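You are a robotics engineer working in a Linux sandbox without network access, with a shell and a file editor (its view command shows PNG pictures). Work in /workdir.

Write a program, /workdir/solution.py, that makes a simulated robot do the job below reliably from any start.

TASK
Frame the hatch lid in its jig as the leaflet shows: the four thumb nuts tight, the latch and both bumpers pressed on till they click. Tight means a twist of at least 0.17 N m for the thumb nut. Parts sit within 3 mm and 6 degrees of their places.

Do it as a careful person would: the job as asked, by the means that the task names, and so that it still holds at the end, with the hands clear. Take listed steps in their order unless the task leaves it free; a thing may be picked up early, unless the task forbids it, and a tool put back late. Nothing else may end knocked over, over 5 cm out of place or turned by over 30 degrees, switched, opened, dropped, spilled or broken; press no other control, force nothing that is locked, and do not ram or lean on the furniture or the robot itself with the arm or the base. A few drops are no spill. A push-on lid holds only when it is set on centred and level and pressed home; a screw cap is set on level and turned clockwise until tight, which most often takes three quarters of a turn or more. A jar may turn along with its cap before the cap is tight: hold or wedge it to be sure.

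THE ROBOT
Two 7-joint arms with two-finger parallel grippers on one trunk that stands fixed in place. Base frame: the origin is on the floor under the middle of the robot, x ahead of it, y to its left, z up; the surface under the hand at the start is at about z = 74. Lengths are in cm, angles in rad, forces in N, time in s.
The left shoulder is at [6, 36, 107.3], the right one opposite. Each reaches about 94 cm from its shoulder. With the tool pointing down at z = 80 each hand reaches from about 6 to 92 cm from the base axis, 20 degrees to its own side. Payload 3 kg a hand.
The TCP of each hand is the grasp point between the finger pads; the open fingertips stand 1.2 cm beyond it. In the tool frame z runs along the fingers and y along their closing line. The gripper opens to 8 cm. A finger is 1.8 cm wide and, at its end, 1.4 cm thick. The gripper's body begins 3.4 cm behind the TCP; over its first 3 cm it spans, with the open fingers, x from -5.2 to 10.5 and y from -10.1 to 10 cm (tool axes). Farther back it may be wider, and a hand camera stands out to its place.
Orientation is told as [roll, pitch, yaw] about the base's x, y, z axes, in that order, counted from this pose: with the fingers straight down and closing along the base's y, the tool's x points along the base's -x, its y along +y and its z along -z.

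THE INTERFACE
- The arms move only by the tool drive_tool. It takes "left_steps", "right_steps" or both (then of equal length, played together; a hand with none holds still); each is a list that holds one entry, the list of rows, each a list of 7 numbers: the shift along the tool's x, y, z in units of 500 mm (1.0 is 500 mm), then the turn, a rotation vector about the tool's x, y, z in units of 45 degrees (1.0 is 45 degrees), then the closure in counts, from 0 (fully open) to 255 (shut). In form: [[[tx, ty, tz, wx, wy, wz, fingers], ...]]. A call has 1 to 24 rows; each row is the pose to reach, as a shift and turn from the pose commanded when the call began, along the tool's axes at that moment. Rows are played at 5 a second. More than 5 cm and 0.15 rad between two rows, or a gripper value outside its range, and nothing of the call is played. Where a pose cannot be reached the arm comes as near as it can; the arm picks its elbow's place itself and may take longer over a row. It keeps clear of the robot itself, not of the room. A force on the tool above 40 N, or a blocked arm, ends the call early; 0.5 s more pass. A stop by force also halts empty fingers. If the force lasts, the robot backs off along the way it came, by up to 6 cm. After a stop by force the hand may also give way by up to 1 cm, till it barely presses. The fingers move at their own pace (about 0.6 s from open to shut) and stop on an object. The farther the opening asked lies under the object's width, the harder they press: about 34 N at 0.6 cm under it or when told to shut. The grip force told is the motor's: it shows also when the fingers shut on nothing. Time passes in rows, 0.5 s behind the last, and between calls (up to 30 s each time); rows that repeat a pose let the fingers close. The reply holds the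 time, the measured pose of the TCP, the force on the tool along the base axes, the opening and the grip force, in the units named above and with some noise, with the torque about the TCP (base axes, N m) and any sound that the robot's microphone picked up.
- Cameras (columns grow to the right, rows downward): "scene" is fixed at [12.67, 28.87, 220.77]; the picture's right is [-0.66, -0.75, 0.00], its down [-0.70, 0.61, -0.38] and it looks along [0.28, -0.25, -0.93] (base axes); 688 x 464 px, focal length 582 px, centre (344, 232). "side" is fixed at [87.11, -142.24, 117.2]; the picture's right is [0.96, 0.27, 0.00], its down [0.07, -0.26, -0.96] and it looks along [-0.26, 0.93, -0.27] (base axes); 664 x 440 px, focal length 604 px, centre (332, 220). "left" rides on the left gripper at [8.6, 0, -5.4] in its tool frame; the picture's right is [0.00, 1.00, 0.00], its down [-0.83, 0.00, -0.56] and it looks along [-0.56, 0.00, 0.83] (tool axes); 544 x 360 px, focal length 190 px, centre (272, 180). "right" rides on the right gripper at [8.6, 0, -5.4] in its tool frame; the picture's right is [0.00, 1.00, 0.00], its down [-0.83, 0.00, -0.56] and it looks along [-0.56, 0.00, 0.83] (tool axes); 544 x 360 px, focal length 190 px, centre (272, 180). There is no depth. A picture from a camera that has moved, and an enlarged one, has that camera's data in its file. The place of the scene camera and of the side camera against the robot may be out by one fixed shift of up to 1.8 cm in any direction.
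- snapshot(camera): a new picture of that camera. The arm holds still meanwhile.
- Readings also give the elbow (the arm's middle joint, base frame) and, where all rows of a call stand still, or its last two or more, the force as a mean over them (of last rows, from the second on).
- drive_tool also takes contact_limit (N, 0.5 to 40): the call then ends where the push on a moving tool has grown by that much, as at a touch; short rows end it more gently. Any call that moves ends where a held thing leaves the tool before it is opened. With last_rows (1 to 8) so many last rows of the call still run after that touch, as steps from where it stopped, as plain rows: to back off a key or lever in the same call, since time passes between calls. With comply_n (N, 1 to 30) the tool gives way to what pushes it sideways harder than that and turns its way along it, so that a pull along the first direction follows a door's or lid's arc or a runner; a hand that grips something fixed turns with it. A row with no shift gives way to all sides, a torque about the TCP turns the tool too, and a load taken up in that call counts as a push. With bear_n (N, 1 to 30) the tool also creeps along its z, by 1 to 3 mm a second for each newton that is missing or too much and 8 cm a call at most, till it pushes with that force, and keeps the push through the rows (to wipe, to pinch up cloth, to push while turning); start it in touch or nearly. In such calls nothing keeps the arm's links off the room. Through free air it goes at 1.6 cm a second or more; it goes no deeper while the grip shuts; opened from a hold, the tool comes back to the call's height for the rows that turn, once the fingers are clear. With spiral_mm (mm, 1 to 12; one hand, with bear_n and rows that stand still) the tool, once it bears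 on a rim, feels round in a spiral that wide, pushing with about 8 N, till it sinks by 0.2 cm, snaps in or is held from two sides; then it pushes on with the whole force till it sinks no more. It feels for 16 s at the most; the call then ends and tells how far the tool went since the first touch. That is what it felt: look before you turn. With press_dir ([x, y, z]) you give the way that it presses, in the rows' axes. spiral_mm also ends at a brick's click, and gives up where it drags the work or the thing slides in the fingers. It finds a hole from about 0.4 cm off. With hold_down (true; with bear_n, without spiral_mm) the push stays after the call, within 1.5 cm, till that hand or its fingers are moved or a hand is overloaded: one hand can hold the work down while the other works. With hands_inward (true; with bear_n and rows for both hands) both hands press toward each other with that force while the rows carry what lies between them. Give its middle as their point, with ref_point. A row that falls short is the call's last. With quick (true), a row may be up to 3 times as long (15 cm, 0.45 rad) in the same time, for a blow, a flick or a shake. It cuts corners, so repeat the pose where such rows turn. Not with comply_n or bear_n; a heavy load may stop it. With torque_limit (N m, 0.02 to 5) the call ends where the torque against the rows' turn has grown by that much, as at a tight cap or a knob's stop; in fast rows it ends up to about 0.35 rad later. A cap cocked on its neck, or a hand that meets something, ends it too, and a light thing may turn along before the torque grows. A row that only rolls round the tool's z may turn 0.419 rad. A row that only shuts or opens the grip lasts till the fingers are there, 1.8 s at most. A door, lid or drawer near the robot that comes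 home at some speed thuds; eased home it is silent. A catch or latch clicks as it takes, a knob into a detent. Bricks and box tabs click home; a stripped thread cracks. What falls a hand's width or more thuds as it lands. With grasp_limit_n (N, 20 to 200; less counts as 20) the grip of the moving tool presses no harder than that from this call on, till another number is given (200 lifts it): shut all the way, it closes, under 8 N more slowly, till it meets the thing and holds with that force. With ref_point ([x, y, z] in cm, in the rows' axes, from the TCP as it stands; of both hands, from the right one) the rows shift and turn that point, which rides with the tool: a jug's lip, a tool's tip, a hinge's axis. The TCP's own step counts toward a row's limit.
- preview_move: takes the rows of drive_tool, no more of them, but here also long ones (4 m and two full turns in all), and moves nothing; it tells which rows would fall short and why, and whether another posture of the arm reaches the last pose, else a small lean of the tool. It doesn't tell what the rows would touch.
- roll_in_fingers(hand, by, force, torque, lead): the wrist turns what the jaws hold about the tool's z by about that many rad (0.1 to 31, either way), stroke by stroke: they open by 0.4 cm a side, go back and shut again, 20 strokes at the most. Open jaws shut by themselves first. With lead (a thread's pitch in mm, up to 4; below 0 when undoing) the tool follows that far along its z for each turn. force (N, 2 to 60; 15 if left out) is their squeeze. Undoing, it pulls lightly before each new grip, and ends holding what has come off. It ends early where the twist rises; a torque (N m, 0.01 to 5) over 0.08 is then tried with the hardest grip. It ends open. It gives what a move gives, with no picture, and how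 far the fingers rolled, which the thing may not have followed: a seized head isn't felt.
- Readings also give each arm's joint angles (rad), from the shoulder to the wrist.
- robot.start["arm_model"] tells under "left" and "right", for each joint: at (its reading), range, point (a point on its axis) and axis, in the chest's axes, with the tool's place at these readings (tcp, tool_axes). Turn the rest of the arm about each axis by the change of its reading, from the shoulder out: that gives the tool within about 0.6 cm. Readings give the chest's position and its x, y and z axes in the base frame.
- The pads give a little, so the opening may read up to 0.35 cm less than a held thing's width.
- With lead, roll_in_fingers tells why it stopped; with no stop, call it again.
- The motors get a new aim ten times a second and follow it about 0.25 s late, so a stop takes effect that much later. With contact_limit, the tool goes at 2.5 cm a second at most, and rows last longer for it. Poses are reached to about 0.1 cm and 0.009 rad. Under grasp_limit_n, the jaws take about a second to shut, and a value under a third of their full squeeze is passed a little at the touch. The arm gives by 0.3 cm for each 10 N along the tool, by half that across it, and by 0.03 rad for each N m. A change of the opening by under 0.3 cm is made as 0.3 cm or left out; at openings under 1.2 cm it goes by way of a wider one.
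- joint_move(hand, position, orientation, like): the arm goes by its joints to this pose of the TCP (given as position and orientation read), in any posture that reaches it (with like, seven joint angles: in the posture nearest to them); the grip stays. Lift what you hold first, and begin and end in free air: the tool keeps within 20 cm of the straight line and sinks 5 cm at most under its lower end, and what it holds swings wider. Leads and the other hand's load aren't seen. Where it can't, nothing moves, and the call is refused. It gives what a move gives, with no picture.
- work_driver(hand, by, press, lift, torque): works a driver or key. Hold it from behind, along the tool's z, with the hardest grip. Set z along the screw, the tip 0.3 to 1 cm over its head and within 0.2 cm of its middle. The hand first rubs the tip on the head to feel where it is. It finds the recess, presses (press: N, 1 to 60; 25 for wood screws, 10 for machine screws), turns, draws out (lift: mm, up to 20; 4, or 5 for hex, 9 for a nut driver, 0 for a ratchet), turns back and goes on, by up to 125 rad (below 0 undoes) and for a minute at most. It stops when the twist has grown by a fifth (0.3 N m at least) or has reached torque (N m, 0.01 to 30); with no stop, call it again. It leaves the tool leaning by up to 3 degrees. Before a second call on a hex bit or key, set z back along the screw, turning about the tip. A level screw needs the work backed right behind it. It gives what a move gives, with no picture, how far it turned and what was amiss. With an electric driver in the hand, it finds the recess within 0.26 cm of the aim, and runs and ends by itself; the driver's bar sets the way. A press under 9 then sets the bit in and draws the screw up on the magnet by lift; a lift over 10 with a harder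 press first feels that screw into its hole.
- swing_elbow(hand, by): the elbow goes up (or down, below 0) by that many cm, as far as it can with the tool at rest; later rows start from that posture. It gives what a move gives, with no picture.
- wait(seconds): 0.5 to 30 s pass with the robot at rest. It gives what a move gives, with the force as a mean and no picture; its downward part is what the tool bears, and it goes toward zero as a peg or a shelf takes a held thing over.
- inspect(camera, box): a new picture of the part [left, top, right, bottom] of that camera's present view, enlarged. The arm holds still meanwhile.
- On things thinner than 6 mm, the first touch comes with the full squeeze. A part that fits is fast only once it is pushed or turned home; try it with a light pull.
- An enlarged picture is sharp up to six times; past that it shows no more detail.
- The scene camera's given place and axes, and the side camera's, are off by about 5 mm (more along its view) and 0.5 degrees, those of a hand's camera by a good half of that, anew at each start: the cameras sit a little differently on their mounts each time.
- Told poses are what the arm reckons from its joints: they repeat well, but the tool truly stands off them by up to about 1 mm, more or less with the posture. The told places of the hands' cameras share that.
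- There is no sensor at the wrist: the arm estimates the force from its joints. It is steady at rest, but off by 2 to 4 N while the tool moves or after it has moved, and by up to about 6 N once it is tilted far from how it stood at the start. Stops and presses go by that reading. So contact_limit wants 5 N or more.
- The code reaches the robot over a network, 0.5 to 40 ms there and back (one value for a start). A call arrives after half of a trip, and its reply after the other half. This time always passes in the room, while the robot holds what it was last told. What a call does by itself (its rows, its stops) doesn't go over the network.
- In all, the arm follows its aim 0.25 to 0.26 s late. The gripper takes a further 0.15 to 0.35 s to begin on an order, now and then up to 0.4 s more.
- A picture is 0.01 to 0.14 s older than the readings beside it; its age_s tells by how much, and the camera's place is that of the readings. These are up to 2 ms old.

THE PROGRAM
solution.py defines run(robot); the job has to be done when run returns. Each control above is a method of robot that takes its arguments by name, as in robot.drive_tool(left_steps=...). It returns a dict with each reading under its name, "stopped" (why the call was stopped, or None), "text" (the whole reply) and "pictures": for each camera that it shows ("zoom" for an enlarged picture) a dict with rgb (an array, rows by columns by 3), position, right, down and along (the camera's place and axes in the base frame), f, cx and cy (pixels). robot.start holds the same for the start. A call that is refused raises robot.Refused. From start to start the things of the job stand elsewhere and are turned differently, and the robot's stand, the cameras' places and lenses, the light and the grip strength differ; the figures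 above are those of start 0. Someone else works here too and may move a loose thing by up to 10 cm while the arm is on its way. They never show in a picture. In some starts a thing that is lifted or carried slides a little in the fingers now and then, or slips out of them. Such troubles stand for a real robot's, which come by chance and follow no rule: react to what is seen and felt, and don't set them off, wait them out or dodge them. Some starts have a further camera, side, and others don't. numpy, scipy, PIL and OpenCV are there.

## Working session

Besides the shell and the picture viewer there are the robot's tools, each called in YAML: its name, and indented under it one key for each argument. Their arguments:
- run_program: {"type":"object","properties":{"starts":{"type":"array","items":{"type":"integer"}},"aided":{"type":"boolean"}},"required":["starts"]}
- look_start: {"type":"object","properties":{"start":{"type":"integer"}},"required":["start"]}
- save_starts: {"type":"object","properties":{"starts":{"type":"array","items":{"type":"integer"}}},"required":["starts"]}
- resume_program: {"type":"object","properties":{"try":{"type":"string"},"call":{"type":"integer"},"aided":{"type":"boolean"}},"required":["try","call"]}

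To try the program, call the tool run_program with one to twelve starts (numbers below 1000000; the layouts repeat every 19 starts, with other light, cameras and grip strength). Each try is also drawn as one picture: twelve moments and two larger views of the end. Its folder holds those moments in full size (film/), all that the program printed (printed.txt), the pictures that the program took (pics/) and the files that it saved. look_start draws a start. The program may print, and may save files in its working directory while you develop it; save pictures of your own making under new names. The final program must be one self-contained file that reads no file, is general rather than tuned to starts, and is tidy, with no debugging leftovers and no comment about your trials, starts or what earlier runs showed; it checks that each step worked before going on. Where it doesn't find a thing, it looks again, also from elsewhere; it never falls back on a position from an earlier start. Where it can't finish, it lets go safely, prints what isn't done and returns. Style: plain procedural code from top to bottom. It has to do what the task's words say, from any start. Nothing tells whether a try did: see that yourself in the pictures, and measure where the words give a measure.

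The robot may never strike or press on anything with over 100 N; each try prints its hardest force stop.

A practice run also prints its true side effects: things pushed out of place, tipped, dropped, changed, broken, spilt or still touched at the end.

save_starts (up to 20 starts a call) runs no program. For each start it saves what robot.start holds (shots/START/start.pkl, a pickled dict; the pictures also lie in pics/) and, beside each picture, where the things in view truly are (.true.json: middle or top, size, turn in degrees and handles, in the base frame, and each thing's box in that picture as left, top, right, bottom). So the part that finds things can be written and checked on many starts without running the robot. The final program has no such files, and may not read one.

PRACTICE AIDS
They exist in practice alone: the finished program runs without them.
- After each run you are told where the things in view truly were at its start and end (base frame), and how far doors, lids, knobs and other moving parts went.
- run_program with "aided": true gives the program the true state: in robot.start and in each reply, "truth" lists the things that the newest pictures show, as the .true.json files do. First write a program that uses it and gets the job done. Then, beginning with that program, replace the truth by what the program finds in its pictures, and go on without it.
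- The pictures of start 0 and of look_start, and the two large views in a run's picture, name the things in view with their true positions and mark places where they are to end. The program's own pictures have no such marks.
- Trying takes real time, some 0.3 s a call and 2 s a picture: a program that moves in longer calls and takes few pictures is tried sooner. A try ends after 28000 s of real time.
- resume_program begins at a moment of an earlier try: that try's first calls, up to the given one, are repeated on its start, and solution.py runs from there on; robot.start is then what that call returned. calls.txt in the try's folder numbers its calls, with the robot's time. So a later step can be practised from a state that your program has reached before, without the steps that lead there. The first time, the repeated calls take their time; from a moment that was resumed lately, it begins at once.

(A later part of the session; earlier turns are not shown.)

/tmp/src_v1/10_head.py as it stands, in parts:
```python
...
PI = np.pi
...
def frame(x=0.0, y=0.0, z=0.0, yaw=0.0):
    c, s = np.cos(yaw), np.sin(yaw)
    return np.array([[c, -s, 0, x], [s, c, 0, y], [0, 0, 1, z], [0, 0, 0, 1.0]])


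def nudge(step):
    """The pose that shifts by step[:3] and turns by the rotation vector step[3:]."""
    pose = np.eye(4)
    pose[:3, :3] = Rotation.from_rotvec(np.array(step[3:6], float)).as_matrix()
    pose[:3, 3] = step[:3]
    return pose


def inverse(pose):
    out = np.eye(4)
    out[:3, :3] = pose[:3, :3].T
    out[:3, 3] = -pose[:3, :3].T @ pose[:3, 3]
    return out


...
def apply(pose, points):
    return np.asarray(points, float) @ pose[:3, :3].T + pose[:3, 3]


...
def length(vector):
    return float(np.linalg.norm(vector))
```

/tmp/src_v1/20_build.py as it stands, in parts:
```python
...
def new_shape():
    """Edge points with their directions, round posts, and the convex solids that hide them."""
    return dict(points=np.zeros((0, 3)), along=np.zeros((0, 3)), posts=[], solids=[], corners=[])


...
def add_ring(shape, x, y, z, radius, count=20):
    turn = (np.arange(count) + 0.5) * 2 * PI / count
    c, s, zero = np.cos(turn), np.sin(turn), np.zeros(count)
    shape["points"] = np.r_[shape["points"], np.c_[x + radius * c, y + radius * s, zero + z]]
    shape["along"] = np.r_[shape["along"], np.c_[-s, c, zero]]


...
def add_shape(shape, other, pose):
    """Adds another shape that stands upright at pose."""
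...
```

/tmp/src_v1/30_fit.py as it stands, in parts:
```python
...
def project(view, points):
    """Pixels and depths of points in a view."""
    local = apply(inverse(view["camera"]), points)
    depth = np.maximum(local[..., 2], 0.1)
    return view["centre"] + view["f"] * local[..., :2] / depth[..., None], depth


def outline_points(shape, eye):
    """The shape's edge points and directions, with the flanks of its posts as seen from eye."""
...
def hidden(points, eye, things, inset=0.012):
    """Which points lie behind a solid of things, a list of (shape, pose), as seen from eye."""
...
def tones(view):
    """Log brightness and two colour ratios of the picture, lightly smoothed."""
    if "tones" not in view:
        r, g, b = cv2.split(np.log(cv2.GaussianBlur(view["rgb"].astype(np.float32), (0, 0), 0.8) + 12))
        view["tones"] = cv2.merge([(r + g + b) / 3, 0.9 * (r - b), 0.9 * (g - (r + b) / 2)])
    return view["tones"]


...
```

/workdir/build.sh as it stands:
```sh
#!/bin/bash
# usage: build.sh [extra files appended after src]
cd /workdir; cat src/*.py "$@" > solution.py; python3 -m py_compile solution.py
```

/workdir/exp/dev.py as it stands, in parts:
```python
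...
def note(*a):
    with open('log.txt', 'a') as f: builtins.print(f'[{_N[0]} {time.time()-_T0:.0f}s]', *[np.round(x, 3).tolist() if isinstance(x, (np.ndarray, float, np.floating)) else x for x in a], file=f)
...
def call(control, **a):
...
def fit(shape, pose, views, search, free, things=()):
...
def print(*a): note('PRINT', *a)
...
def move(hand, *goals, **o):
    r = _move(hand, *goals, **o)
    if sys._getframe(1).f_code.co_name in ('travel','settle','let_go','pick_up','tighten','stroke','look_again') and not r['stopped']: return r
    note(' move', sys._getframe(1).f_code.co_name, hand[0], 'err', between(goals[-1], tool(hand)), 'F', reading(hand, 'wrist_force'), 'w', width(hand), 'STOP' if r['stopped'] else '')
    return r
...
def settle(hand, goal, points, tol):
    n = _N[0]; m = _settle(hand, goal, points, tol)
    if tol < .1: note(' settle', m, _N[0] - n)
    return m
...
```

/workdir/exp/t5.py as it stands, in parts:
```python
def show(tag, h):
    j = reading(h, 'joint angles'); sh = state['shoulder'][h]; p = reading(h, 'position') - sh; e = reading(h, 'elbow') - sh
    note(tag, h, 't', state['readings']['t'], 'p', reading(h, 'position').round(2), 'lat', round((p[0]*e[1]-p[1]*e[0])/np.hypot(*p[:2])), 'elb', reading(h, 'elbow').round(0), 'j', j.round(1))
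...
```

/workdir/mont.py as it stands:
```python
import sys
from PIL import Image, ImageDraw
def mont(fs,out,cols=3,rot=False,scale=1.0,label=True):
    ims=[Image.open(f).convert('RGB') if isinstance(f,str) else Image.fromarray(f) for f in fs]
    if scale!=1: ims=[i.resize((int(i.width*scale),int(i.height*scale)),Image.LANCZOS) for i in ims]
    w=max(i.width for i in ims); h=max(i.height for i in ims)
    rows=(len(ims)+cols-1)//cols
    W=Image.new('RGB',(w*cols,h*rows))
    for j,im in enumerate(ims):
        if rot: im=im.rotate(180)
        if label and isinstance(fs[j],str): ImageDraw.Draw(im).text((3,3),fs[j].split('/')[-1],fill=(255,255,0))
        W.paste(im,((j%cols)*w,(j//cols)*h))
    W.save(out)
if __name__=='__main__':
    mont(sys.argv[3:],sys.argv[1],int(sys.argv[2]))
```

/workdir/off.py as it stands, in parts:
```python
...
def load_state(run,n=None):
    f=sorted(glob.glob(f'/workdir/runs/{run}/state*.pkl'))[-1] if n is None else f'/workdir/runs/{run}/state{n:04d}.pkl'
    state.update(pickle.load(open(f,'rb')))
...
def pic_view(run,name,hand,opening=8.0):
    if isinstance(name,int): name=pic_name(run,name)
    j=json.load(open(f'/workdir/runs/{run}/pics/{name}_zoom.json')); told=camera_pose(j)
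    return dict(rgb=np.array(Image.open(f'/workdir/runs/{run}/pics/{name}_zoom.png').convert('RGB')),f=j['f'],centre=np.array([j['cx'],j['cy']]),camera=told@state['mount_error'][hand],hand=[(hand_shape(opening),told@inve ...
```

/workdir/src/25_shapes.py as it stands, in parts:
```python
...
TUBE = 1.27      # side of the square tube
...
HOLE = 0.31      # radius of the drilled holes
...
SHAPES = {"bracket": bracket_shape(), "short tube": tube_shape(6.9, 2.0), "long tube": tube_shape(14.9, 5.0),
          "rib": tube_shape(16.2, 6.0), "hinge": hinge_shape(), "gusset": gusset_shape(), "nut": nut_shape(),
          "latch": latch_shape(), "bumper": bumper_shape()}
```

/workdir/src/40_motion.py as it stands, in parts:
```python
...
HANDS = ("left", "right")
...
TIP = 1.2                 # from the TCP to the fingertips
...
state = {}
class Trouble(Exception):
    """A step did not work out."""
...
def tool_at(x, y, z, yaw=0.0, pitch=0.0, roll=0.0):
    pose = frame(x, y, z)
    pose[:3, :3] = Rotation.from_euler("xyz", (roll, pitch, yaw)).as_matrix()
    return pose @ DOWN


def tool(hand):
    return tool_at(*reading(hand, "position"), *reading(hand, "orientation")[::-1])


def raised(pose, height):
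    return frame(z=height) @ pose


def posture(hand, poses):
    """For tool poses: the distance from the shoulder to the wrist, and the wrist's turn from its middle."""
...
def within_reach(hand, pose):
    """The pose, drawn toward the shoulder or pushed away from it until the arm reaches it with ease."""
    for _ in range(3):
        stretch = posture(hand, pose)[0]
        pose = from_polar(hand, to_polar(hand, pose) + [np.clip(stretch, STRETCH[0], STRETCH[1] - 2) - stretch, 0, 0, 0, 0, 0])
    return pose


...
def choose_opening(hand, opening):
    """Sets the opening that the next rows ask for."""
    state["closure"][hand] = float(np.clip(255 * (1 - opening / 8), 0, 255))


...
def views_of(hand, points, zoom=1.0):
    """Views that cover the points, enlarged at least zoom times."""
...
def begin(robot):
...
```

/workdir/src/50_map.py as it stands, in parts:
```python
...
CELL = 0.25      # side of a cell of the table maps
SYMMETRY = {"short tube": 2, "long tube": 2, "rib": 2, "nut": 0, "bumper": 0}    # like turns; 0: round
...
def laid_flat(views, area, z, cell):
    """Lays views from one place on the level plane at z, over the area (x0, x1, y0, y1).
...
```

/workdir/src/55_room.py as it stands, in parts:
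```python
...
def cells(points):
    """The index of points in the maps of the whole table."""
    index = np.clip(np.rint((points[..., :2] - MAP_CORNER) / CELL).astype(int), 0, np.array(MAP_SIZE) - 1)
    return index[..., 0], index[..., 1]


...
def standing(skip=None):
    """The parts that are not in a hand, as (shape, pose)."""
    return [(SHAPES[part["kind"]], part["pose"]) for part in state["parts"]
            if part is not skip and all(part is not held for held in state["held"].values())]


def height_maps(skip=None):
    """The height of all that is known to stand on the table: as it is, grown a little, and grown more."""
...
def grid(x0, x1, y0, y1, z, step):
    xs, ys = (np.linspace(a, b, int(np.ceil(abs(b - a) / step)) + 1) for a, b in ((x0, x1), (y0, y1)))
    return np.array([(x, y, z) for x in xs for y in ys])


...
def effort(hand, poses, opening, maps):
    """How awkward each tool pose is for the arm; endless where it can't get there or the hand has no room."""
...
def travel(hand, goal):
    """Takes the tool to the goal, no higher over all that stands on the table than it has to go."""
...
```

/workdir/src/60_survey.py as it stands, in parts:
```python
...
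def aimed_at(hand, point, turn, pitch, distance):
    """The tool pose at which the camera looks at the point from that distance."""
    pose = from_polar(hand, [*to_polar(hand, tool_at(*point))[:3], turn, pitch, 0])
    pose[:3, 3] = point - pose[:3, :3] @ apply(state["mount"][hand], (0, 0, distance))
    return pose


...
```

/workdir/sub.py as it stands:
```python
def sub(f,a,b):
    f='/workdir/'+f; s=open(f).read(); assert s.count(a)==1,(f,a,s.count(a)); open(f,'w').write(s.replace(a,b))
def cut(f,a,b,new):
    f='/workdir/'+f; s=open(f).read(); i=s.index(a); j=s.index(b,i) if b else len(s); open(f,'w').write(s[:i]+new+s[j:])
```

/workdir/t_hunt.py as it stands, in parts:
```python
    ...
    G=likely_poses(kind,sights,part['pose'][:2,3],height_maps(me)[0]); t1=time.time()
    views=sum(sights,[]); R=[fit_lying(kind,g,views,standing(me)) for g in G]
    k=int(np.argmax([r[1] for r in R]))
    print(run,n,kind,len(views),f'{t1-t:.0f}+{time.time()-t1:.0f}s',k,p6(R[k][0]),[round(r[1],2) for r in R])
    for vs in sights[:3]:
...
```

View /tmp/m.png

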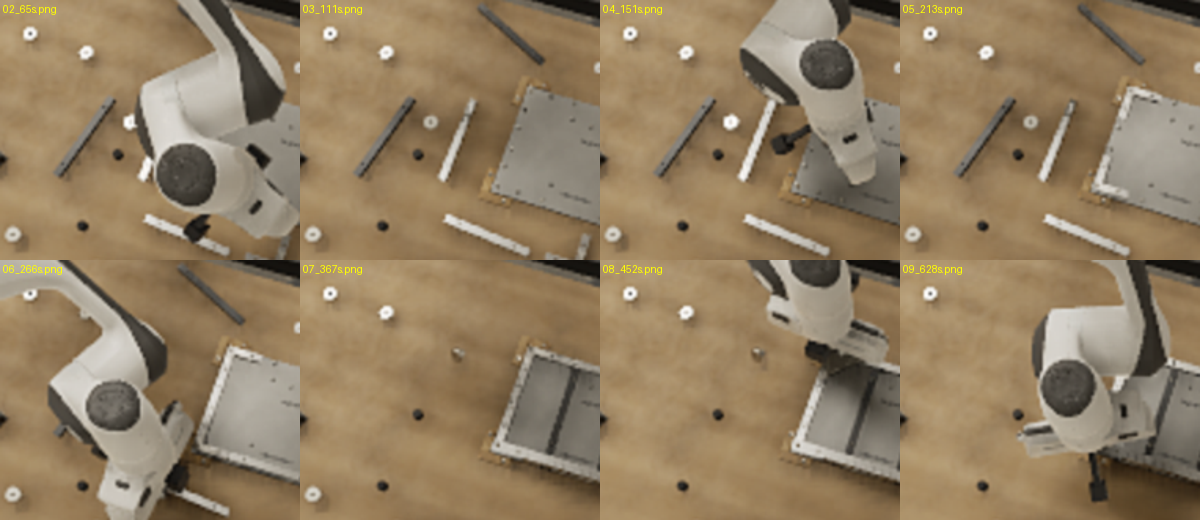

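```bash
cd /workdir; python3 - <<'E'
from off import *
load_state('017_start27',85)
run='017_start27'
calls=[int(l.split()[0]) for l in open(f'runs/{run}/calls.txt') if 'inspect' in l]
ims=[]
from PIL import ImageDraw
for c in calls:
    if c<228 or c>354: continue
    v=pic_view(run,c,'right')
    for tag,P in (('old',(47.6,-27.6,75.0)),('new',(40.6,-24.8,75))):
        px,d=project(v,np.array(P))
        if (px>0).all() and (px<(544,360)).all() and 3<d<60:
            r=int(v['f']/d*4); im=Image.fromarray(v['rgb']).crop((int(px[0])-r,int(px[1])-r,int(px[0])+r,int(px[1])+r)).resize((130,130)); ImageDraw.Draw(im).text((3,3),f'{c} {tag}',fill=(255,255,0)); ims.append(np.array(im))
ims=ims[:30]; ims+=[ims[0]*0]*(-len(ims)%10)
Image.fromarray(np.vstack([np.hstack(ims[i:i+10]) for i in range(0,len(ims),10)])).save('/tmp/m.png')
E
awk '/^\[227 /{f=1} f' runs/017_start27/log.txt | cut -c1-150 | head -9;  awk '/^\[294 /{f=1} f' runs/017_start27/log.txt | cut -c1-150 | head -7; grep -n "^\[2[34][0-9] .*CALL" runs/017_start27/log.txt | head -3 | cut -c1-200
```

```text
[227 244s] fit f0227_48_see_seated d [0.006, 0.0, 0.017, -0.0, -0.011, 0.004] q 0.83 299 3
[227 244s] checkpoint long tube
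[227 244s] PLAN long tube right [48.9, -22.2, 3.1] grip [0.0, 0.0, 1.5, 3.14, 0.0, 3.14] to [54.9, -0.0, 1.6] True
[233 252s] fit f0233_49_see_loose d [0.045, 0.006, -0.004, -0.0, 0.0, -0.001] q 0.88 173 2
[239 255s] fit f0239_50_see_held d [-0.018, -0.036, 0.017, -0.0, 0.005, -0.002] q 0.91 130 2
[242 260s] fit f0242_51_see_held d [-0.147, -0.004, 0.173, -0.0, 0.017, 0.001] q 0.75 128 2
[242 260s] fit f0242_52_see_held d [-0.148, -0.004, 0.176, -0.0, 0.018, 0.001] q 0.75 128 2
[246 261s] fit f0246_53_see_lid d [0.04, 0.018, 0.016, 0.001, 0.0, -0.002] q 0.73 399 4
[248 263s]  settle 0.044 2
[294 304s] fit f0294_63_see_seated d [0.019, -0.036, 0.069, -0.003, 0.01, 0.001] q 0.85 348 5
[294 304s] checkpoint rib
[294 304s] PLAN rib right [52.1, -34.5, 2.9] grip [0.0, 0.0, 1.5, 3.14, 0.0, -0.0] to [46.0, -4.5, -0.0] True
[297 307s] fit f0297_64_see_loose d [0.015, -0.008, 0.021, -0.0, 0.0, 0.002] q 0.96 185 2
[304 310s] fit f0304_65_see_held d [-0.057, -0.035, 0.001, -0.0, 0.002, -0.002] q 0.93 119 3
[309 318s] fit f0309_66_see_held d [0.034, 0.021, -0.008, 0.0, -0.004, -0.002] q 0.89 119 3
[313 319s] fit f0313_67_see_lid d [0.027, 0.074, 0.031, 0.0, -0.001, -0.001] q 0.71 896 4
```

View /tmp/m.png

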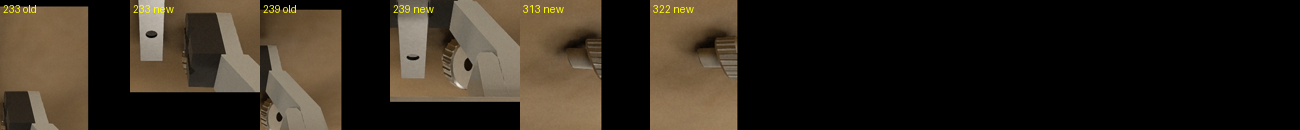

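```bash
cd /workdir
cat > exp/t6.py <<'E'
def run(robot):
    begin(robot)
    for h, (x, y, yaw), lean in (('right', (64.4, -60.5, -41 + 90), 0.2), ('right', (62.9, -35, -173 + 270), 0.45), ('left', (72.7, 43.8, -173 + 90), 0.2)):
        yaw = np.radians(yaw); way = frame(yaw=yaw)[:3, 0]
        opts = [tool_at(x, y, 0, yaw, lean) @ frame(z=-TIP, yaw=f) for f in (0, PI)]
        P = min(opts, key=lambda p: abs(posture(h, raised(p, 75))[1]))
        # leading tip edge: 0.9 ahead of the tip's middle
        edge = np.array([0.9 * np.cos(lean), -0.9 * np.sin(lean)])
        def at(a, z): return frame(*((a - edge[0]) * way[:2]), 74 + z - edge[1]) @ P
        back = (1.27 - 0.85) * np.tan(lean)
        choose_opening(h, 0); travel(h, at(-1.2 - back, 5)); note('z axis', tool(h)[:3, 2], 'way', way)
        move(h, at(-1.2 - back, 0.85), pace=1.0); move(h, at(-0.635 - back + 0.15, 0.85), pace=0.3)
        R = [at(0.635 + 0.15 - back + (-1.27 * np.cos(t) + 0.85 * np.sin(t)), 1.27 * np.sin(t) + 0.85 * np.cos(t)) for t in np.linspace(0, 1.1, 7)[1:]]
        move(h, *R, pace=0.25, contact_limit=12)
        move(h, raised(tool(h), 5), pace=1.5)
        call('snapshot', camera=h)
E
./build.sh exp/dev.py exp/t6.py; python3 -c "
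from off import *
print(tool_at(0,0,0,0,0.3)[:3,:3].round(2))"
```

```text
[[-0.96  0.   -0.3 ]
 [ 0.    1.    0.  ]
 [ 0.3   0.   -0.96]]
```

run_program:
  starts: [0]

```text
start 0: the program ran to its end; ended at 35 s after 20 calls; force stops 0; side effects: none; picture: runs/019_start0/film.png
truly, at the start (base frame, cm): drilled corner bracket middle [42.8, 17.5, 74.6], turned 45.0 degrees; drilled corner bracket middle [56.0, 24.6, 74.6], turned -70.0 degrees; drilled corner bracket middle [43.1, 28.6, 74.6], turned 169.0 degrees; drilled corner bracket middle [68.9, 18.1, 74.6], turned -94.0 degrees; long frame tube middle [73.5, -24.0, 74.6], turned 174.0 degrees; short frame tube middle [72.7, 43.8, 74.6], turned -173.0 degrees; cross rib middle [80.0, -39.0, 74.6], turned -106.0 degrees; corner gusset middle [46.2, 41.8, 74.6], turned -21.0 degrees; long frame tube middle [64.4, -60.5, 74.6], turned -41.0 degrees; short frame tube middle [78.9, 0.6, 74.6], turned 166.0 degrees; cross rib middle [62.9, -35.0, 74.6], turned -173.0 degrees; corner gusset middle [66.8, 32.2, 74.6], turned 59.0 degrees; lid hinge middle [40.5, -4.0, 75.3], turned -92.0 degrees; slam latch middle [70.1, -42.9, 75.4], turned -162.0 degrees; thumb nut middle [56.8, -27.6, 74.9], turned 58.0 degrees; thumb nut middle [50.9, -26.9, 74.9], turned 117.0 degrees
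truly, at the end (base frame, cm): drilled corner bracket middle [42.8, 17.5, 74.6], turned 45.0 degrees; drilled corner bracket middle [56.0, 24.6, 74.6], turned -70.0 degrees; drilled corner bracket middle [43.1, 28.6, 74.6], turned 169.0 degrees; drilled corner bracket middle [68.9, 18.1, 74.6], turned -94.0 degrees; long frame tube middle [73.5, -24.0, 74.6], turned 174.0 degrees; short frame tube middle [72.8, 43.2, 74.6], turned -173.0 degrees; cross rib middle [80.0, -39.0, 74.6], turned -106.0 degrees; corner gusset middle [46.2, 41.8, 74.6], turned -21.0 degrees; long frame tube middle [64.6, -60.2, 74.6], turned -41.0 degrees; short frame tube middle [78.9, 0.6, 74.6], turned 166.0 degrees; cross rib middle [62.9, -34.7, 74.6], turned -173.0 degrees; corner gusset middle [66.8, 32.2, 74.6], turned 59.0 degrees; lid hinge middle [40.5, -4.0, 75.3], turned -92.0 degrees; slam latch middle [70.1, -42.9, 75.4], turned -162.0 degrees; thumb nut middle [56.8, -27.6, 74.9], turned 58.0 degrees; thumb nut middle [50.9, -26.9, 74.9], turned 117.0 degrees
```

```bash
cd /workdir; cat > exp/t6.py <<'E'
def run(robot):
    begin(robot); ims = []
    for h, (x, y, yaw), lean, over, dip in (('right', (64.4, -60.5, -41 + 90), 0.0, 0.25, 0.1), ('right', (62.9, -35, -173 + 270), 0.15, 0.3, 0.1), ('right', (80, -39, -106 + 270), 0.0, 0.15, 0.05), ('left', (72.7, 43.8, -173 + 90), 0.0, 0.25, 0.2)):
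        yaw = np.radians(yaw); way = frame(yaw=yaw)[:3, 0]
        opts = [tool_at(x, y, 0, yaw, lean) @ frame(z=-TIP, yaw=f) for f in (0, PI)]
        P = min(opts, key=lambda p: abs(posture(h, raised(p, 75))[1]))
        edge = np.array([-0.9 * np.cos(lean), 0.9 * np.sin(lean)])
        def at(a, z): return frame(*((a - edge[0]) * way[:2]), 74 + z - edge[1]) @ P
        def snap():
            im = call('inspect', camera=h, box=[182, 130, 362, 250])['pictures']['zoom']['rgb']; ims.append(cv2.resize(im, (272, 180)))
        choose_opening(h, 0); travel(h, at(0.635 - over, 5))
        move(h, at(0.635 - over, 1.8), pace=1.0); settle(h, at(0.635 - over, 1.8), np.zeros((1, 3)), 0.06)
        R = [at(0.635 - over * np.cos(t) + 1.27 * np.sin(t), over * np.sin(t) + 1.27 * np.cos(t) - dip) for t in np.linspace(0, 1.1, 7)]
        move(h, R[0], pace=0.2); snap()
        move(h, *R[1:4], pace=0.25); snap()
        move(h, *R[4:], pace=0.25); snap()
        move(h, raised(tool(h), 5), pace=1.5)
        ims.append(cv2.resize(call('snapshot', camera=h)['pictures'][h]['rgb'], (272, 180)))
    cv2.imwrite('m.png', np.vstack([np.hstack(ims[i:i + 4]) for i in range(0, 16, 4)])[..., ::-1])
E
./build.sh exp/dev.py exp/t6.py
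```

```text
(no output)
```

run_program:
  starts: [0]

```text
start 0: the program ran to its end; ended at 49 s after 45 calls; force stops 0; side effects: none; picture: runs/020_start0/film.png
truly, at the start (base frame, cm): drilled corner bracket middle [42.8, 17.5, 74.6], turned 45.0 degrees; drilled corner bracket middle [56.0, 24.6, 74.6], turned -70.0 degrees; drilled corner bracket middle [43.1, 28.6, 74.6], turned 169.0 degrees; drilled corner bracket middle [68.9, 18.1, 74.6], turned -94.0 degrees; long frame tube middle [73.5, -24.0, 74.6], turned 174.0 degrees; short frame tube middle [72.7, 43.8, 74.6], turned -173.0 degrees; cross rib middle [80.0, -39.0, 74.6], turned -106.0 degrees; corner gusset middle [46.2, 41.8, 74.6], turned -21.0 degrees; long frame tube middle [64.4, -60.5, 74.6], turned -41.0 degrees; short frame tube middle [78.9, 0.6, 74.6], turned 166.0 degrees; cross rib middle [62.9, -35.0, 74.6], turned -173.0 degrees; corner gusset middle [66.8, 32.2, 74.6], turned 59.0 degrees; lid hinge middle [40.5, -4.0, 75.3], turned -92.0 degrees; slam latch middle [70.1, -42.9, 75.4], turned -162.0 degrees; thumb nut middle [56.8, -27.6, 74.9], turned 58.0 degrees; thumb nut middle [50.9, -26.9, 74.9], turned 117.0 degrees
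truly, at the end (base frame, cm): drilled corner bracket middle [42.8, 17.5, 74.6], turned 45.0 degrees; drilled corner bracket middle [56.0, 24.6, 74.6], turned -70.0 degrees; drilled corner bracket middle [43.1, 28.6, 74.6], turned 169.0 degrees; drilled corner bracket middle [68.9, 18.1, 74.6], turned -94.0 degrees; long frame tube middle [73.5, -24.0, 74.6], turned 174.0 degrees; short frame tube middle [72.8, 43.3, 74.6], turned -173.0 degrees; cross rib middle [80.1, -39.0, 74.6], turned -106.0 degrees; corner gusset middle [46.2, 41.8, 74.6], turned -21.0 degrees; long frame tube middle [64.8, -59.9, 74.6], turned -41.0 degrees; short frame tube middle [78.9, 0.6, 74.6], turned 166.0 degrees; cross rib middle [63.0, -34.4, 74.6], turned -173.0 degrees; corner gusset middle [66.8, 32.2, 74.6], turned 59.0 degrees; lid hinge middle [40.5, -4.0, 75.3], turned -92.0 degrees; slam latch middle [70.1, -42.9, 75.4], turned -162.0 degrees; thumb nut middle [56.8, -27.6, 74.9], turned 58.0 degrees; thumb nut middle [50.9, -26.9, 74.9], turned 117.0 degrees
```

```bash
cd /workdir; cut -c1-130 runs/020_start0/log.txt | head -18
```

```text
[3 3s]  move run r err [-0.003, -0.033, 0.03, -0.004, -0.004, -0.002] F [-0.2, -0.4, 2.1] w 0.0 
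[3 3s]  settle 0.035 0
[4 4s]  move run r err [-0.006, 0.009, -0.11, 0.003, 0.002, -0.002] F [0.6, -0.6, 3.7] w 0.0 
[6 5s]  move run r err [-0.006, -0.005, -0.117, 0.004, 0.002, 0.0] F [-1.2, 0.0, 4.9] w 0.0 
[8 6s]  move run r err [-0.049, 0.009, 0.029, 0.004, 0.002, -0.002] F [-0.1, -0.3, 1.7] w 0.0 
[10 7s]  move run r err [0.05, -0.003, 0.07, 0.0, 0.0, 0.0] F [0.0, 0.9, 0.8] w 0.0 
[13 8s]  move run r err [0.01, -0.08, 0.024, 0.002, 0.002, 0.003] F [-0.8, -1.4, 1.6] w 0.0 
[16 9s]  settle 0.07 3
[17 10s]  move run r err [0.02, 0.059, -0.157, -0.005, -0.005, 0.004] F [-0.3, 0.0, 4.2] w 0.0 
[19 11s]  move run r err [0.042, -0.061, 0.089, -0.003, -0.003, -0.007] F [-0.8, -0.1, 1.8] w 0.0 
[21 12s]  move run r err [0.01, -0.018, 0.017, 0.003, 0.002, -0.006] F [0.0, -1.9, 1.2] w 0.0 
[23 13s]  move run r err [0.005, -0.03, -0.009, 0.0, 0.0, 0.0] F [-0.1, -0.4, -0.2] w 0.0 
[26 15s]  move run r err [0.031, -0.032, 0.0, -0.002, 0.003, -0.003] F [1.2, -1.2, 2.6] w 0.0 
[26 15s]  settle 0.044 0
[27 16s]  move run r err [-0.014, 0.065, -0.05, 0.0, -0.002, 0.006] F [0.1, -0.7, 0.2] w 0.0 
[29 17s]  move run r err [0.025, -0.018, 0.011, 0.0, -0.001, 0.004] F [1.5, -0.2, 1.0] w 0.0 
[31 18s]  move run r err [0.063, 0.069, 0.03, 0.0, -0.001, 0.004] F [0.9, -1.2, 1.4] w 0.0 
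[33 19s]  move run r err [-0.04, -0.03, 0.05, 0.0, 0.0, 0.0] F [-0.5, -0.1, -0.7] w 0.0 
```

View /workdir/runs/020_start0/m.png

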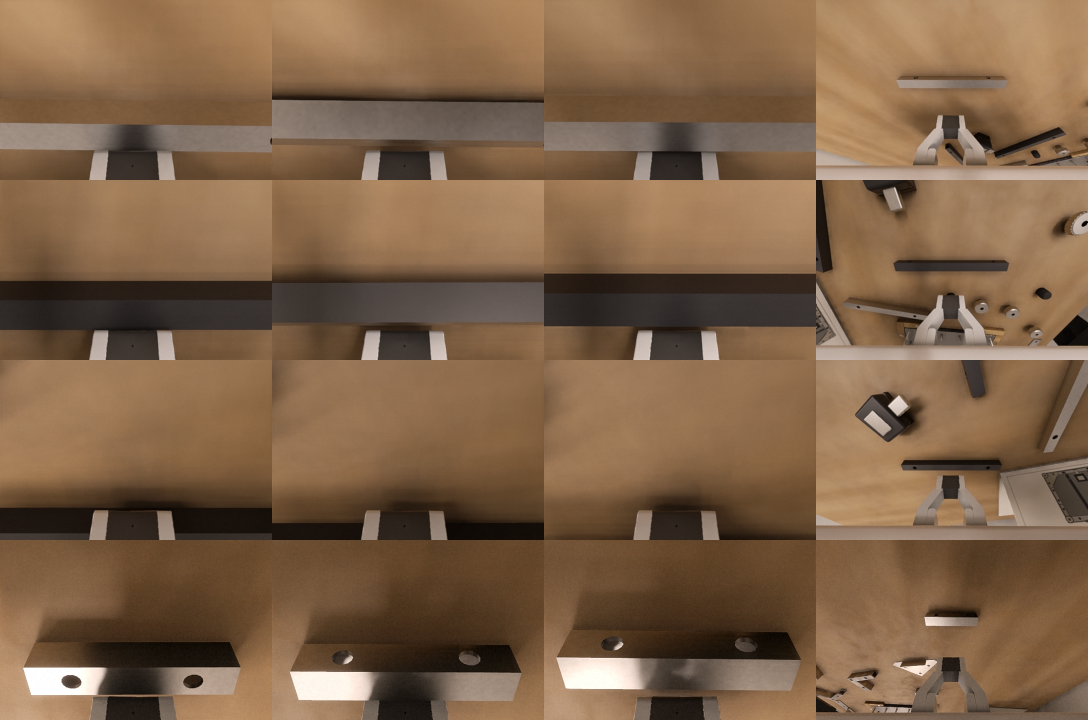

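```bash
cd /workdir
cat > src/65_hunt.py <<'E'


# ------------------------------------------------------------------ finding a part that has gone astray

RANGE = 12       # how far from its last place a part is looked for
LAYER = 0.4      # height of a layer of the room that is searched
WAYS = 8         # directions of edges that are told apart
TIPPED = {"nut": (0.9, PI / 2, PI), "bumper": (PI / 2, PI)}    # tilts at which round parts can lie


def look_round(place):
    """Sights of a place from three sides; a sight is the views from one of them."""
    maps, choices = height_maps(), []
    for hand in HANDS:
        poses = np.array([within_reach(hand, aimed_at(hand, place, turn, pitch, 23))
                          for pitch in (0.3, 0) for turn in (0, 0.8, -0.8, 1.5, -1.5, 2.1, -2.1)])
        poses = poses[np.isfinite(effort(hand, raised(poses, -2), 8, maps))]
        choices.append((len(poses) - 0.1 * length(place - state["shoulder"][hand]), hand, poses))
    _, hand, poses = max(choices, key=lambda choice: choice[0])
    if len(poses) < 2:
        raise Trouble("no hand gets round the place")
    eyes = (poses @ state["mount"][hand])[:, :3, 3]
    spans = np.linalg.norm(eyes[:, None] - eyes, axis=2)
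    first, second = np.unravel_index(spans.argmax(), spans.shape)
    sights = []
    for index in (first, np.minimum(spans[first], spans[second]).argmax(), second):
        choose_opening(hand, 8)
        travel(hand, poses[index])
        sights.append(views_of(hand, place + grid(-15, 15, -15, 15, 0, 3), 2.2))
    return sights


def edge_room(sights, middle, half, top):
    """For each direction, layer over the table and cell round the middle: how well the sights agree on an edge there."""
    fine, plane = CELL / 3, state["table"] + 2
    ticks, room = np.arange(-half, half + 1) * CELL, 0
    heights = state["table"] + np.arange(20) * LAYER
    for views in sights:
        eye, corner = views[0]["camera"][:3, 3], middle - ticks[-1] - 3
        tone, seen = laid_flat(views, np.ravel([corner, 2 * middle - corner], "F"), plane, fine)
        along_x, along_y = np.gradient(tone[..., :3], axis=(0, 1))
        likely = []
        for turn in np.arange(WAYS) * PI / WAYS:
            c, s = np.cos(turn), np.sin(turn)
            step = np.linalg.norm(c * along_y - s * along_x, axis=2) - np.linalg.norm(c * along_x + s * along_y, axis=2)
            step = np.maximum(step, 0) ** 2
            step = np.where(ndimage.minimum_filter(seen, 5), step / (step + 0.025 ** 2), 0.2)
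            likely.append(cv2.GaussianBlur(cv2.dilate(np.float32(step), np.ones((5, 5))), (0, 0), 1.5))
        spread = ((eye[2] - plane) / (eye[2] - heights))[:, None]
        i, j = (np.rint((eye[k] + (middle[k] + ticks - eye[k]) * spread - corner[k]) / fine).astype(int).clip(0, seen.shape[k] - 1)
                for k in (0, 1))
        room = room + np.sqrt(np.array(likely))[:, i[:, :, None], j[:, None]] / len(sights)
    under = top[cells(np.dstack(np.meshgrid(middle[0] + ticks, middle[1] + ticks, indexing="ij")))]
    return np.float32(room ** 2 * (heights[:, None, None] > under + 0.1))


def attitudes(kind):
    """The tilts in which a part may have come to lie, each with the headings that tell it apart."""
    size = np.ptp(SHAPES[kind]["face"], axis=0)
    yaws = np.arange(0, 2 * PI / (SYMMETRY.get(kind) or 1), min(0.7 / size.max(), 0.25))
    pitches, rolls = (np.arange(-steps, steps + 1) * min(0.2, 1 / side) for side in size for steps in [min(int(side / 2.5), 3)])
    for tipped, pitch, roll in itertools.product((0, *TIPPED.get(kind, ())), pitches, rolls):
        lying = nudge((0, 0, 0, 0, tipped + pitch, 0)) @ nudge((0, 0, 0, roll, 0, 0))
        yield lying, yaws[:1] if kind in TIPPED and tipped in (0, PI) else yaws


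def likely_poses(kind, sights, middle, top):
    """The poses round the middle at which the kind's edges, as seen from above, are found best."""
    shape, reach, above = SHAPES[kind], int(RANGE / CELL), np.array([0, 0, 100])
    corners = np.concatenate(shape["corners"])
    margin = int(np.linalg.norm(corners, axis=1).max() / CELL) + 6
    room, guesses = edge_room(sights, middle, reach + margin, top), []
    stride = 1 if kind in TIPPED else 2
    for lying, yaws in attitudes(kind):
        lying = raised(lying, -apply(lying, corners)[:, 2].min())
        points, along = outline_points(shape, apply(inverse(lying), above))
        points, along = apply(lying, points), along @ lying[:3, :3].T
        keep = np.flatnonzero(~hidden(points, above, [(shape, lying)]) & (np.abs(along[:, 2]) < 0.7))
        keep = keep[::1 + len(keep) // 60]
        layers = np.rint(points[keep, 2] / LAYER).astype(int).clip(0, 11)
        for yaw in yaws:
            ways = np.rint((np.arctan2(along[keep, 1], along[keep, 0]) + yaw) / PI * WAYS).astype(int) % WAYS
            places = np.rint(apply(frame(yaw=yaw), points[keep])[:, :2] / CELL).astype(int) + margin
            score = sum(room[way, k:k + 9, i:i + 2 * reach:stride, j:j + 2 * reach:stride]
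                        for way, k, (i, j) in zip(ways, layers, places))
            k, i, j = np.unravel_index(score.argmax(), score.shape)
            pose = frame(*middle + (stride * np.array([i, j]) - reach) * CELL, state["table"] + k * LAYER, yaw) @ lying
            guesses.append((score[k, i, j] / len(keep), pose))
    kept = []
    for _, pose in sorted(guesses, key=lambda guess: -guess[0])[:300]:
        if len(kept) < 12 and all(np.abs(apply(pose - other, corners)).max() > 1.2 for other in kept):
            kept.append(pose)
    return kept


def mean_share(fits):
    """The share of edges found in several fits together."""
    return sum(share * count for _, share, count in fits) / (sum(count for _, _, count in fits) + 20)


def fit_lying(kind, pose, sights, things):
    """Fits a part near the pose, with all its freedom; gives the pose and the share of its edges that were found."""
    shape, views = SHAPES[kind], sum(sights, [])
    turns = 0.6 / np.maximum(np.ptp(shape["face"], axis=0)[[1, 0, 0]], 3) * (1, 1, kind not in TIPPED)
    for search in ((0.35, 0.35, 0.35, 0, 0, turns[2]), (0.15, 0.15, 0.15, turns[0], turns[1], 0)):
        pose = fit(shape, pose, views, search, (1, 1, 1, *turns), things)[0]
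    return pose, mean_share([fit(shape, pose, views, (0.12, 0.12, 0.12, 0, 0, 0), (0.05, 0.05, 0.05, *turns / 10), things)
                             for views in sights])


def holes_aside(kind, pose, sights):
    """Whether a tube lies with its holes to the side."""
    shape = add_shape(new_shape(), SHAPES[kind], frame(z=-TUBE / 2))
    shape.update(points=np.zeros((0, 3)), along=np.zeros((0, 3)))
    for (x, y), z in itertools.product(SHAPES[kind]["holes"], (-TUBE / 2, TUBE / 2)):
        add_ring(shape, x, y, z, HOLE)
    upright, aside = (mean_share([fit(shape, pose @ nudge((0, 0, TUBE / 2, roll, 0, 0)), views, (0.3, 0.15, 0, 0, 0, 0),
                                      (0.1, 0.1, 0.1, 0, 0.01, 0.01)) for views in sights]) for roll in (0, PI / 2))
    return aside > upright


def hunt(part):
    """Looks for a part round its last place, however it lies there; tells whether it was found."""
    kind, (x, y) = part["kind"], part["pose"][:2, 3]
    sights = look_round(np.array([x, y, state["table"] + 1]))
    guesses = [part["pose"], *likely_poses(kind, sights, np.array([x, y]), height_maps(part)[0])]
    pose, share = max((fit_lying(kind, guess, sights, standing(part)) for guess in guesses), key=lambda found: found[1])
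    found = share > (0.4 if kind == "nut" else 0.52)
    if found:
        part.update(pose=pose, share=max(share, 0.55), aside=SYMMETRY.get(kind) == 2 and holes_aside(kind, pose, sights))
        part.pop("merit", None)
    else:
        state["parts"] = [other for other in state["parts"] if other is not part]
    note_parts(max(sights, key=lambda views: views[0]["camera"][2, 3]), (x - 15, x + 15, y - 15, y + 15))
    return found
E
python3 - <<'E'
from sub import *
sub('t_hunt.py',"views=sum(sights,[]); R=[fit_lying(kind,g,views,standing(me)) for g in G]","views=sum(sights,[]); R=[fit_lying(kind,g,sights,standing(me)) for g in [part['pose']]+G]")
sub('t_hunt.py',"[round(r[1],2) for r in R])","[round(r[1],2) for r in R]); SYMMETRY.get(kind)==2 and holes_aside(kind,R[k][0],sights)")
sub('t_hunt.py',"ims=[]\n","ims=[]\n_ms=mean_share\ndef mean_share(f):\n    r=_ms(f)\n    if sys._getframe(2).f_code.co_name=='holes_aside': print('   ring',round(r,2),end='')\n    return r\nimport off; off.mean_share=mean_share\n")
E
python3 t_hunt.py
```

```text
017_start19 229 long tube 12 2+6s 1 [73.48, -22.79, 74.05, -0.05, -0.0, 0.15] [0.07, 0.69, 0.2, 0.21, 0.56, 0.2, 0.3, 0.3, 0.36, 0.17, 0.4, 0.17, 0.31]
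   ring 0.42   ring 0.43017_start19 261 long tube 12 1+6s 1 [67.28, -55.16, 74.05, 0.01, 0.0, 2.65] [0.03, 0.7, 0.43, 0.49, 0.38, 0.15, 0.22, 0.19, 0.28, 0.23, 0.66, 0.1, 0.13]
   ring 0.41   ring 0.44017_start19 308 long tube 10 1+5s 0 [70.02, -5.03, 74.88, -0.03, 0.0, 1.57] [0.75, 0.74, 0.35, 0.62, 0.25, 0.55, 0.24, 0.18, 0.17, 0.43, 0.33, 0.17, 0.28]
   ring 0.6   ring 0.36017_start19 388 long tube 10 1+4s 2 [69.97, -4.94, 74.91, 0.0, -0.0, 1.57] [0.77, 0.77, 0.8, 0.55, 0.38, 0.63, 0.48, 0.17, 0.35, 0.51, 0.4, 0.26, 0.35]
   ring 0.64   ring 0.18017_start27 456 nut 12 1+3s 0 [71.31, -38.99, 74.0, -0.01, 0.01, -0.0] [0.65, 0.65, 0.3, 0.29, 0.3, 0.25, 0.21, 0.18, 0.26, 0.24, 0.19, 0.2, 0.19]
017_start27 559 nut 12 1+3s 1 [40.75, -24.66, 74.32, -0.11, 0.84, -0.78] [0.03, 0.56, 0.33, 0.23, 0.32, 0.24, 0.28, 0.22, 0.35, 0.23, 0.28, 0.25, 0.35]
017_start28 238 short tube 12 1+4s 2 [65.95, 22.89, 74.88, -0.01, -0.0, -0.0] [0.04, 0.82, 0.83, 0.61, 0.82, 0.29, 0.4, 0.24, 0.29, 0.27, 0.6, 0.3, 0.23]
   ring 0.7   ring 0.32017_start28 344 rib 10 1+6s 1 [71.88, -8.35, 75.09, -0.13, -0.16, 2.19] [0.15, 0.78, 0.53, 0.41, 0.49, 0.24, 0.21, 0.42, 0.32, 0.26, 0.19, 0.18, 0.17]
   ring 0.57   ring 0.57017_start40 349 rib 10 1+5s 1 [85.74, -19.13, 73.72, 0.0, 0.0, 1.71] [0.06, 0.85, 0.58, 0.34, 0.4, 0.21, 0.27, 0.34, 0.13, 0.25, 0.32, 0.29, 0.19]
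   ring 0.64   ring 0.25017_start40 436 hinge 12 3+7s 9 [79.83, 5.11, 76.84, 0.05, 0.28, 0.02] [0.75, 0.65, 0.45, 0.37, 0.29, 0.32, 0.39, 0.38, 0.35, 0.75, 0.43, 0.2, 0.34]
017_start42 263 long tube 10 1+4s 2 [63.38, 2.99, 74.86, -0.0, 0.0, 1.56] [0.85, 0.31, 0.85, 0.48, 0.3, 0.4, 0.36, 0.38, 0.29, 0.49, 0.24, 0.32, 0.23]
   ring 0.72   ring 0.24
```

```bash
cd /workdir; python3 - <<'E'
from sub import *
cut('src/65_hunt.py','def holes_aside(','def hunt(','''def holes_aside(kind, pose, sights):
    """Whether a tube lies with its holes to the side: they show as spots along the middle of two faces."""
    contrasts = [[0.0], [0.0]]
    for view, (x, _), face in itertools.product(sum(sights, []), SHAPES[kind]["holes"], range(4)):
        spot = pose @ nudge((x, 0, TUBE / 2, face * PI / 2, 0, 0)) @ frame(z=TUBE / 2)
        eye, points = view["camera"][:3, 3], apply(spot, grid(-0.9, 0.9, 0, 0, 0, 0.08))
        pixel, towards = project(view, points)[0].astype(int), apply(inverse(spot), eye)
        inside = (pixel >= 0).all() and (pixel < view["rgb"].shape[1::-1]).all()
        if inside and towards[2] > 0.4 * length(towards) and not hidden(points, eye, view["hand"]).any():
            tone = tones(view)[pixel[:, 1], pixel[:, 0]]
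            contrasts[face % 2].append(np.linalg.norm(tone - np.median(tone, axis=0), axis=1).max())
    return np.mean(contrasts[1]) > np.mean(contrasts[0]) or np.mean(contrasts[0]) < 0.1


def best_lying(part, sights):
    """The pose near the part's last one that fits the sights best, clear of all else, and the share of edges found."""
    kind, maps = part["kind"], height_maps(part)
    best = (None, 0.0)
    for guess in (part["pose"], *likely_poses(kind, sights, part["pose"][:2, 3], maps[0])):
        pose, share = fit_lying(kind, guess, sights, standing(part))
        points = apply(pose, SHAPES[kind]["points"])
        if share > best[1] and np.mean(points[:, 2] > maps[1][cells(points)] + 0.15) > 0.25:
            best = (pose, share)
    return best


''')
cut('src/65_hunt.py','''    guesses = [part["pose"], *likely''','''    found = share >''','''    pose, share = best_lying(part, sights)
''')
E
cat > t_hunt.py <<'E'
from off import *
import off
def p6(P): return np.r_[P[:3, 3], Rotation.from_matrix(P[:3, :3]).as_euler('xyz')].round(2).tolist()
src=open('src/65_hunt.py').read().replace("    return np.mean(contrasts[1]) >","    print('   holes',[(round(float(np.mean(c)),2),len(c)) for c in contrasts],end='')\n    return np.mean(contrasts[1]) >")
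exec(src,off.__dict__); holes_aside=off.holes_aside
for f in (sys.argv[1:] or sorted(glob.glob('runs/017*/lost*.pkl'))):
    run=f.split('/')[1]; n=int(f[-8:-4]); part,sights=pickle.load(open(f,'rb'))
    st=[s for s in sorted(glob.glob(f'runs/{run}/state*.pkl')) if int(s[-8:-4])<=n][-1]; state.update(pickle.load(open(st,'rb')))
    me=min(state['parts'],key=lambda p:np.abs(p['pose']-part['pose']).max()); kind=me['kind']
    pose,share=best_lying(me,sights)
    print(run,n,kind,p6(pose),round(share,2),end='')
    if SYMMETRY.get(kind)==2: holes_aside(kind,pose,sights)
    print()
E
python3 t_hunt.py
```

```text
017_start19 229 long tube [73.48, -22.79, 74.05, -0.05, -0.0, 0.15] 0.69   holes [(1.79, 8), (0.04, 4)]
017_start19 261 long tube [67.28, -55.16, 74.05, 0.01, 0.0, 2.65] 0.7   holes [(1.77, 9), (0.05, 4)]
017_start19 308 long tube [70.02, -5.03, 74.88, -0.03, 0.0, 1.57] 0.75   holes [(1.21, 10), (0.03, 5)]
017_start19 388 long tube [69.97, -4.94, 74.91, 0.0, -0.0, 1.57] 0.8   holes [(1.31, 7), (0.03, 6)]
017_start27 456 nut [71.31, -38.99, 74.0, -0.01, 0.01, -0.0] 0.65
017_start27 559 nut [40.75, -24.66, 74.32, -0.11, 0.84, -0.78] 0.56
017_start28 238 short tube [57.64, 40.34, 74.05, -0.0, -0.0, 0.36] 0.82   holes [(1.85, 9), (0.05, 3)]
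017_start28 344 rib [71.88, -8.35, 75.09, -0.13, -0.16, 2.19] 0.78   holes [(1.39, 8), (0.0, 1)]
017_start40 349 rib [85.74, -19.13, 73.72, 0.0, 0.0, 1.71] 0.85   holes [(1.49, 8), (0.04, 7)]
017_start40 436 hinge [79.83, 5.11, 76.84, 0.05, 0.28, 0.02] 0.75
017_start42 263 long tube [63.38, 2.99, 74.86, -0.0, 0.0, 1.56] 0.85   holes [(1.7, 7), (0.03, 5)]
```

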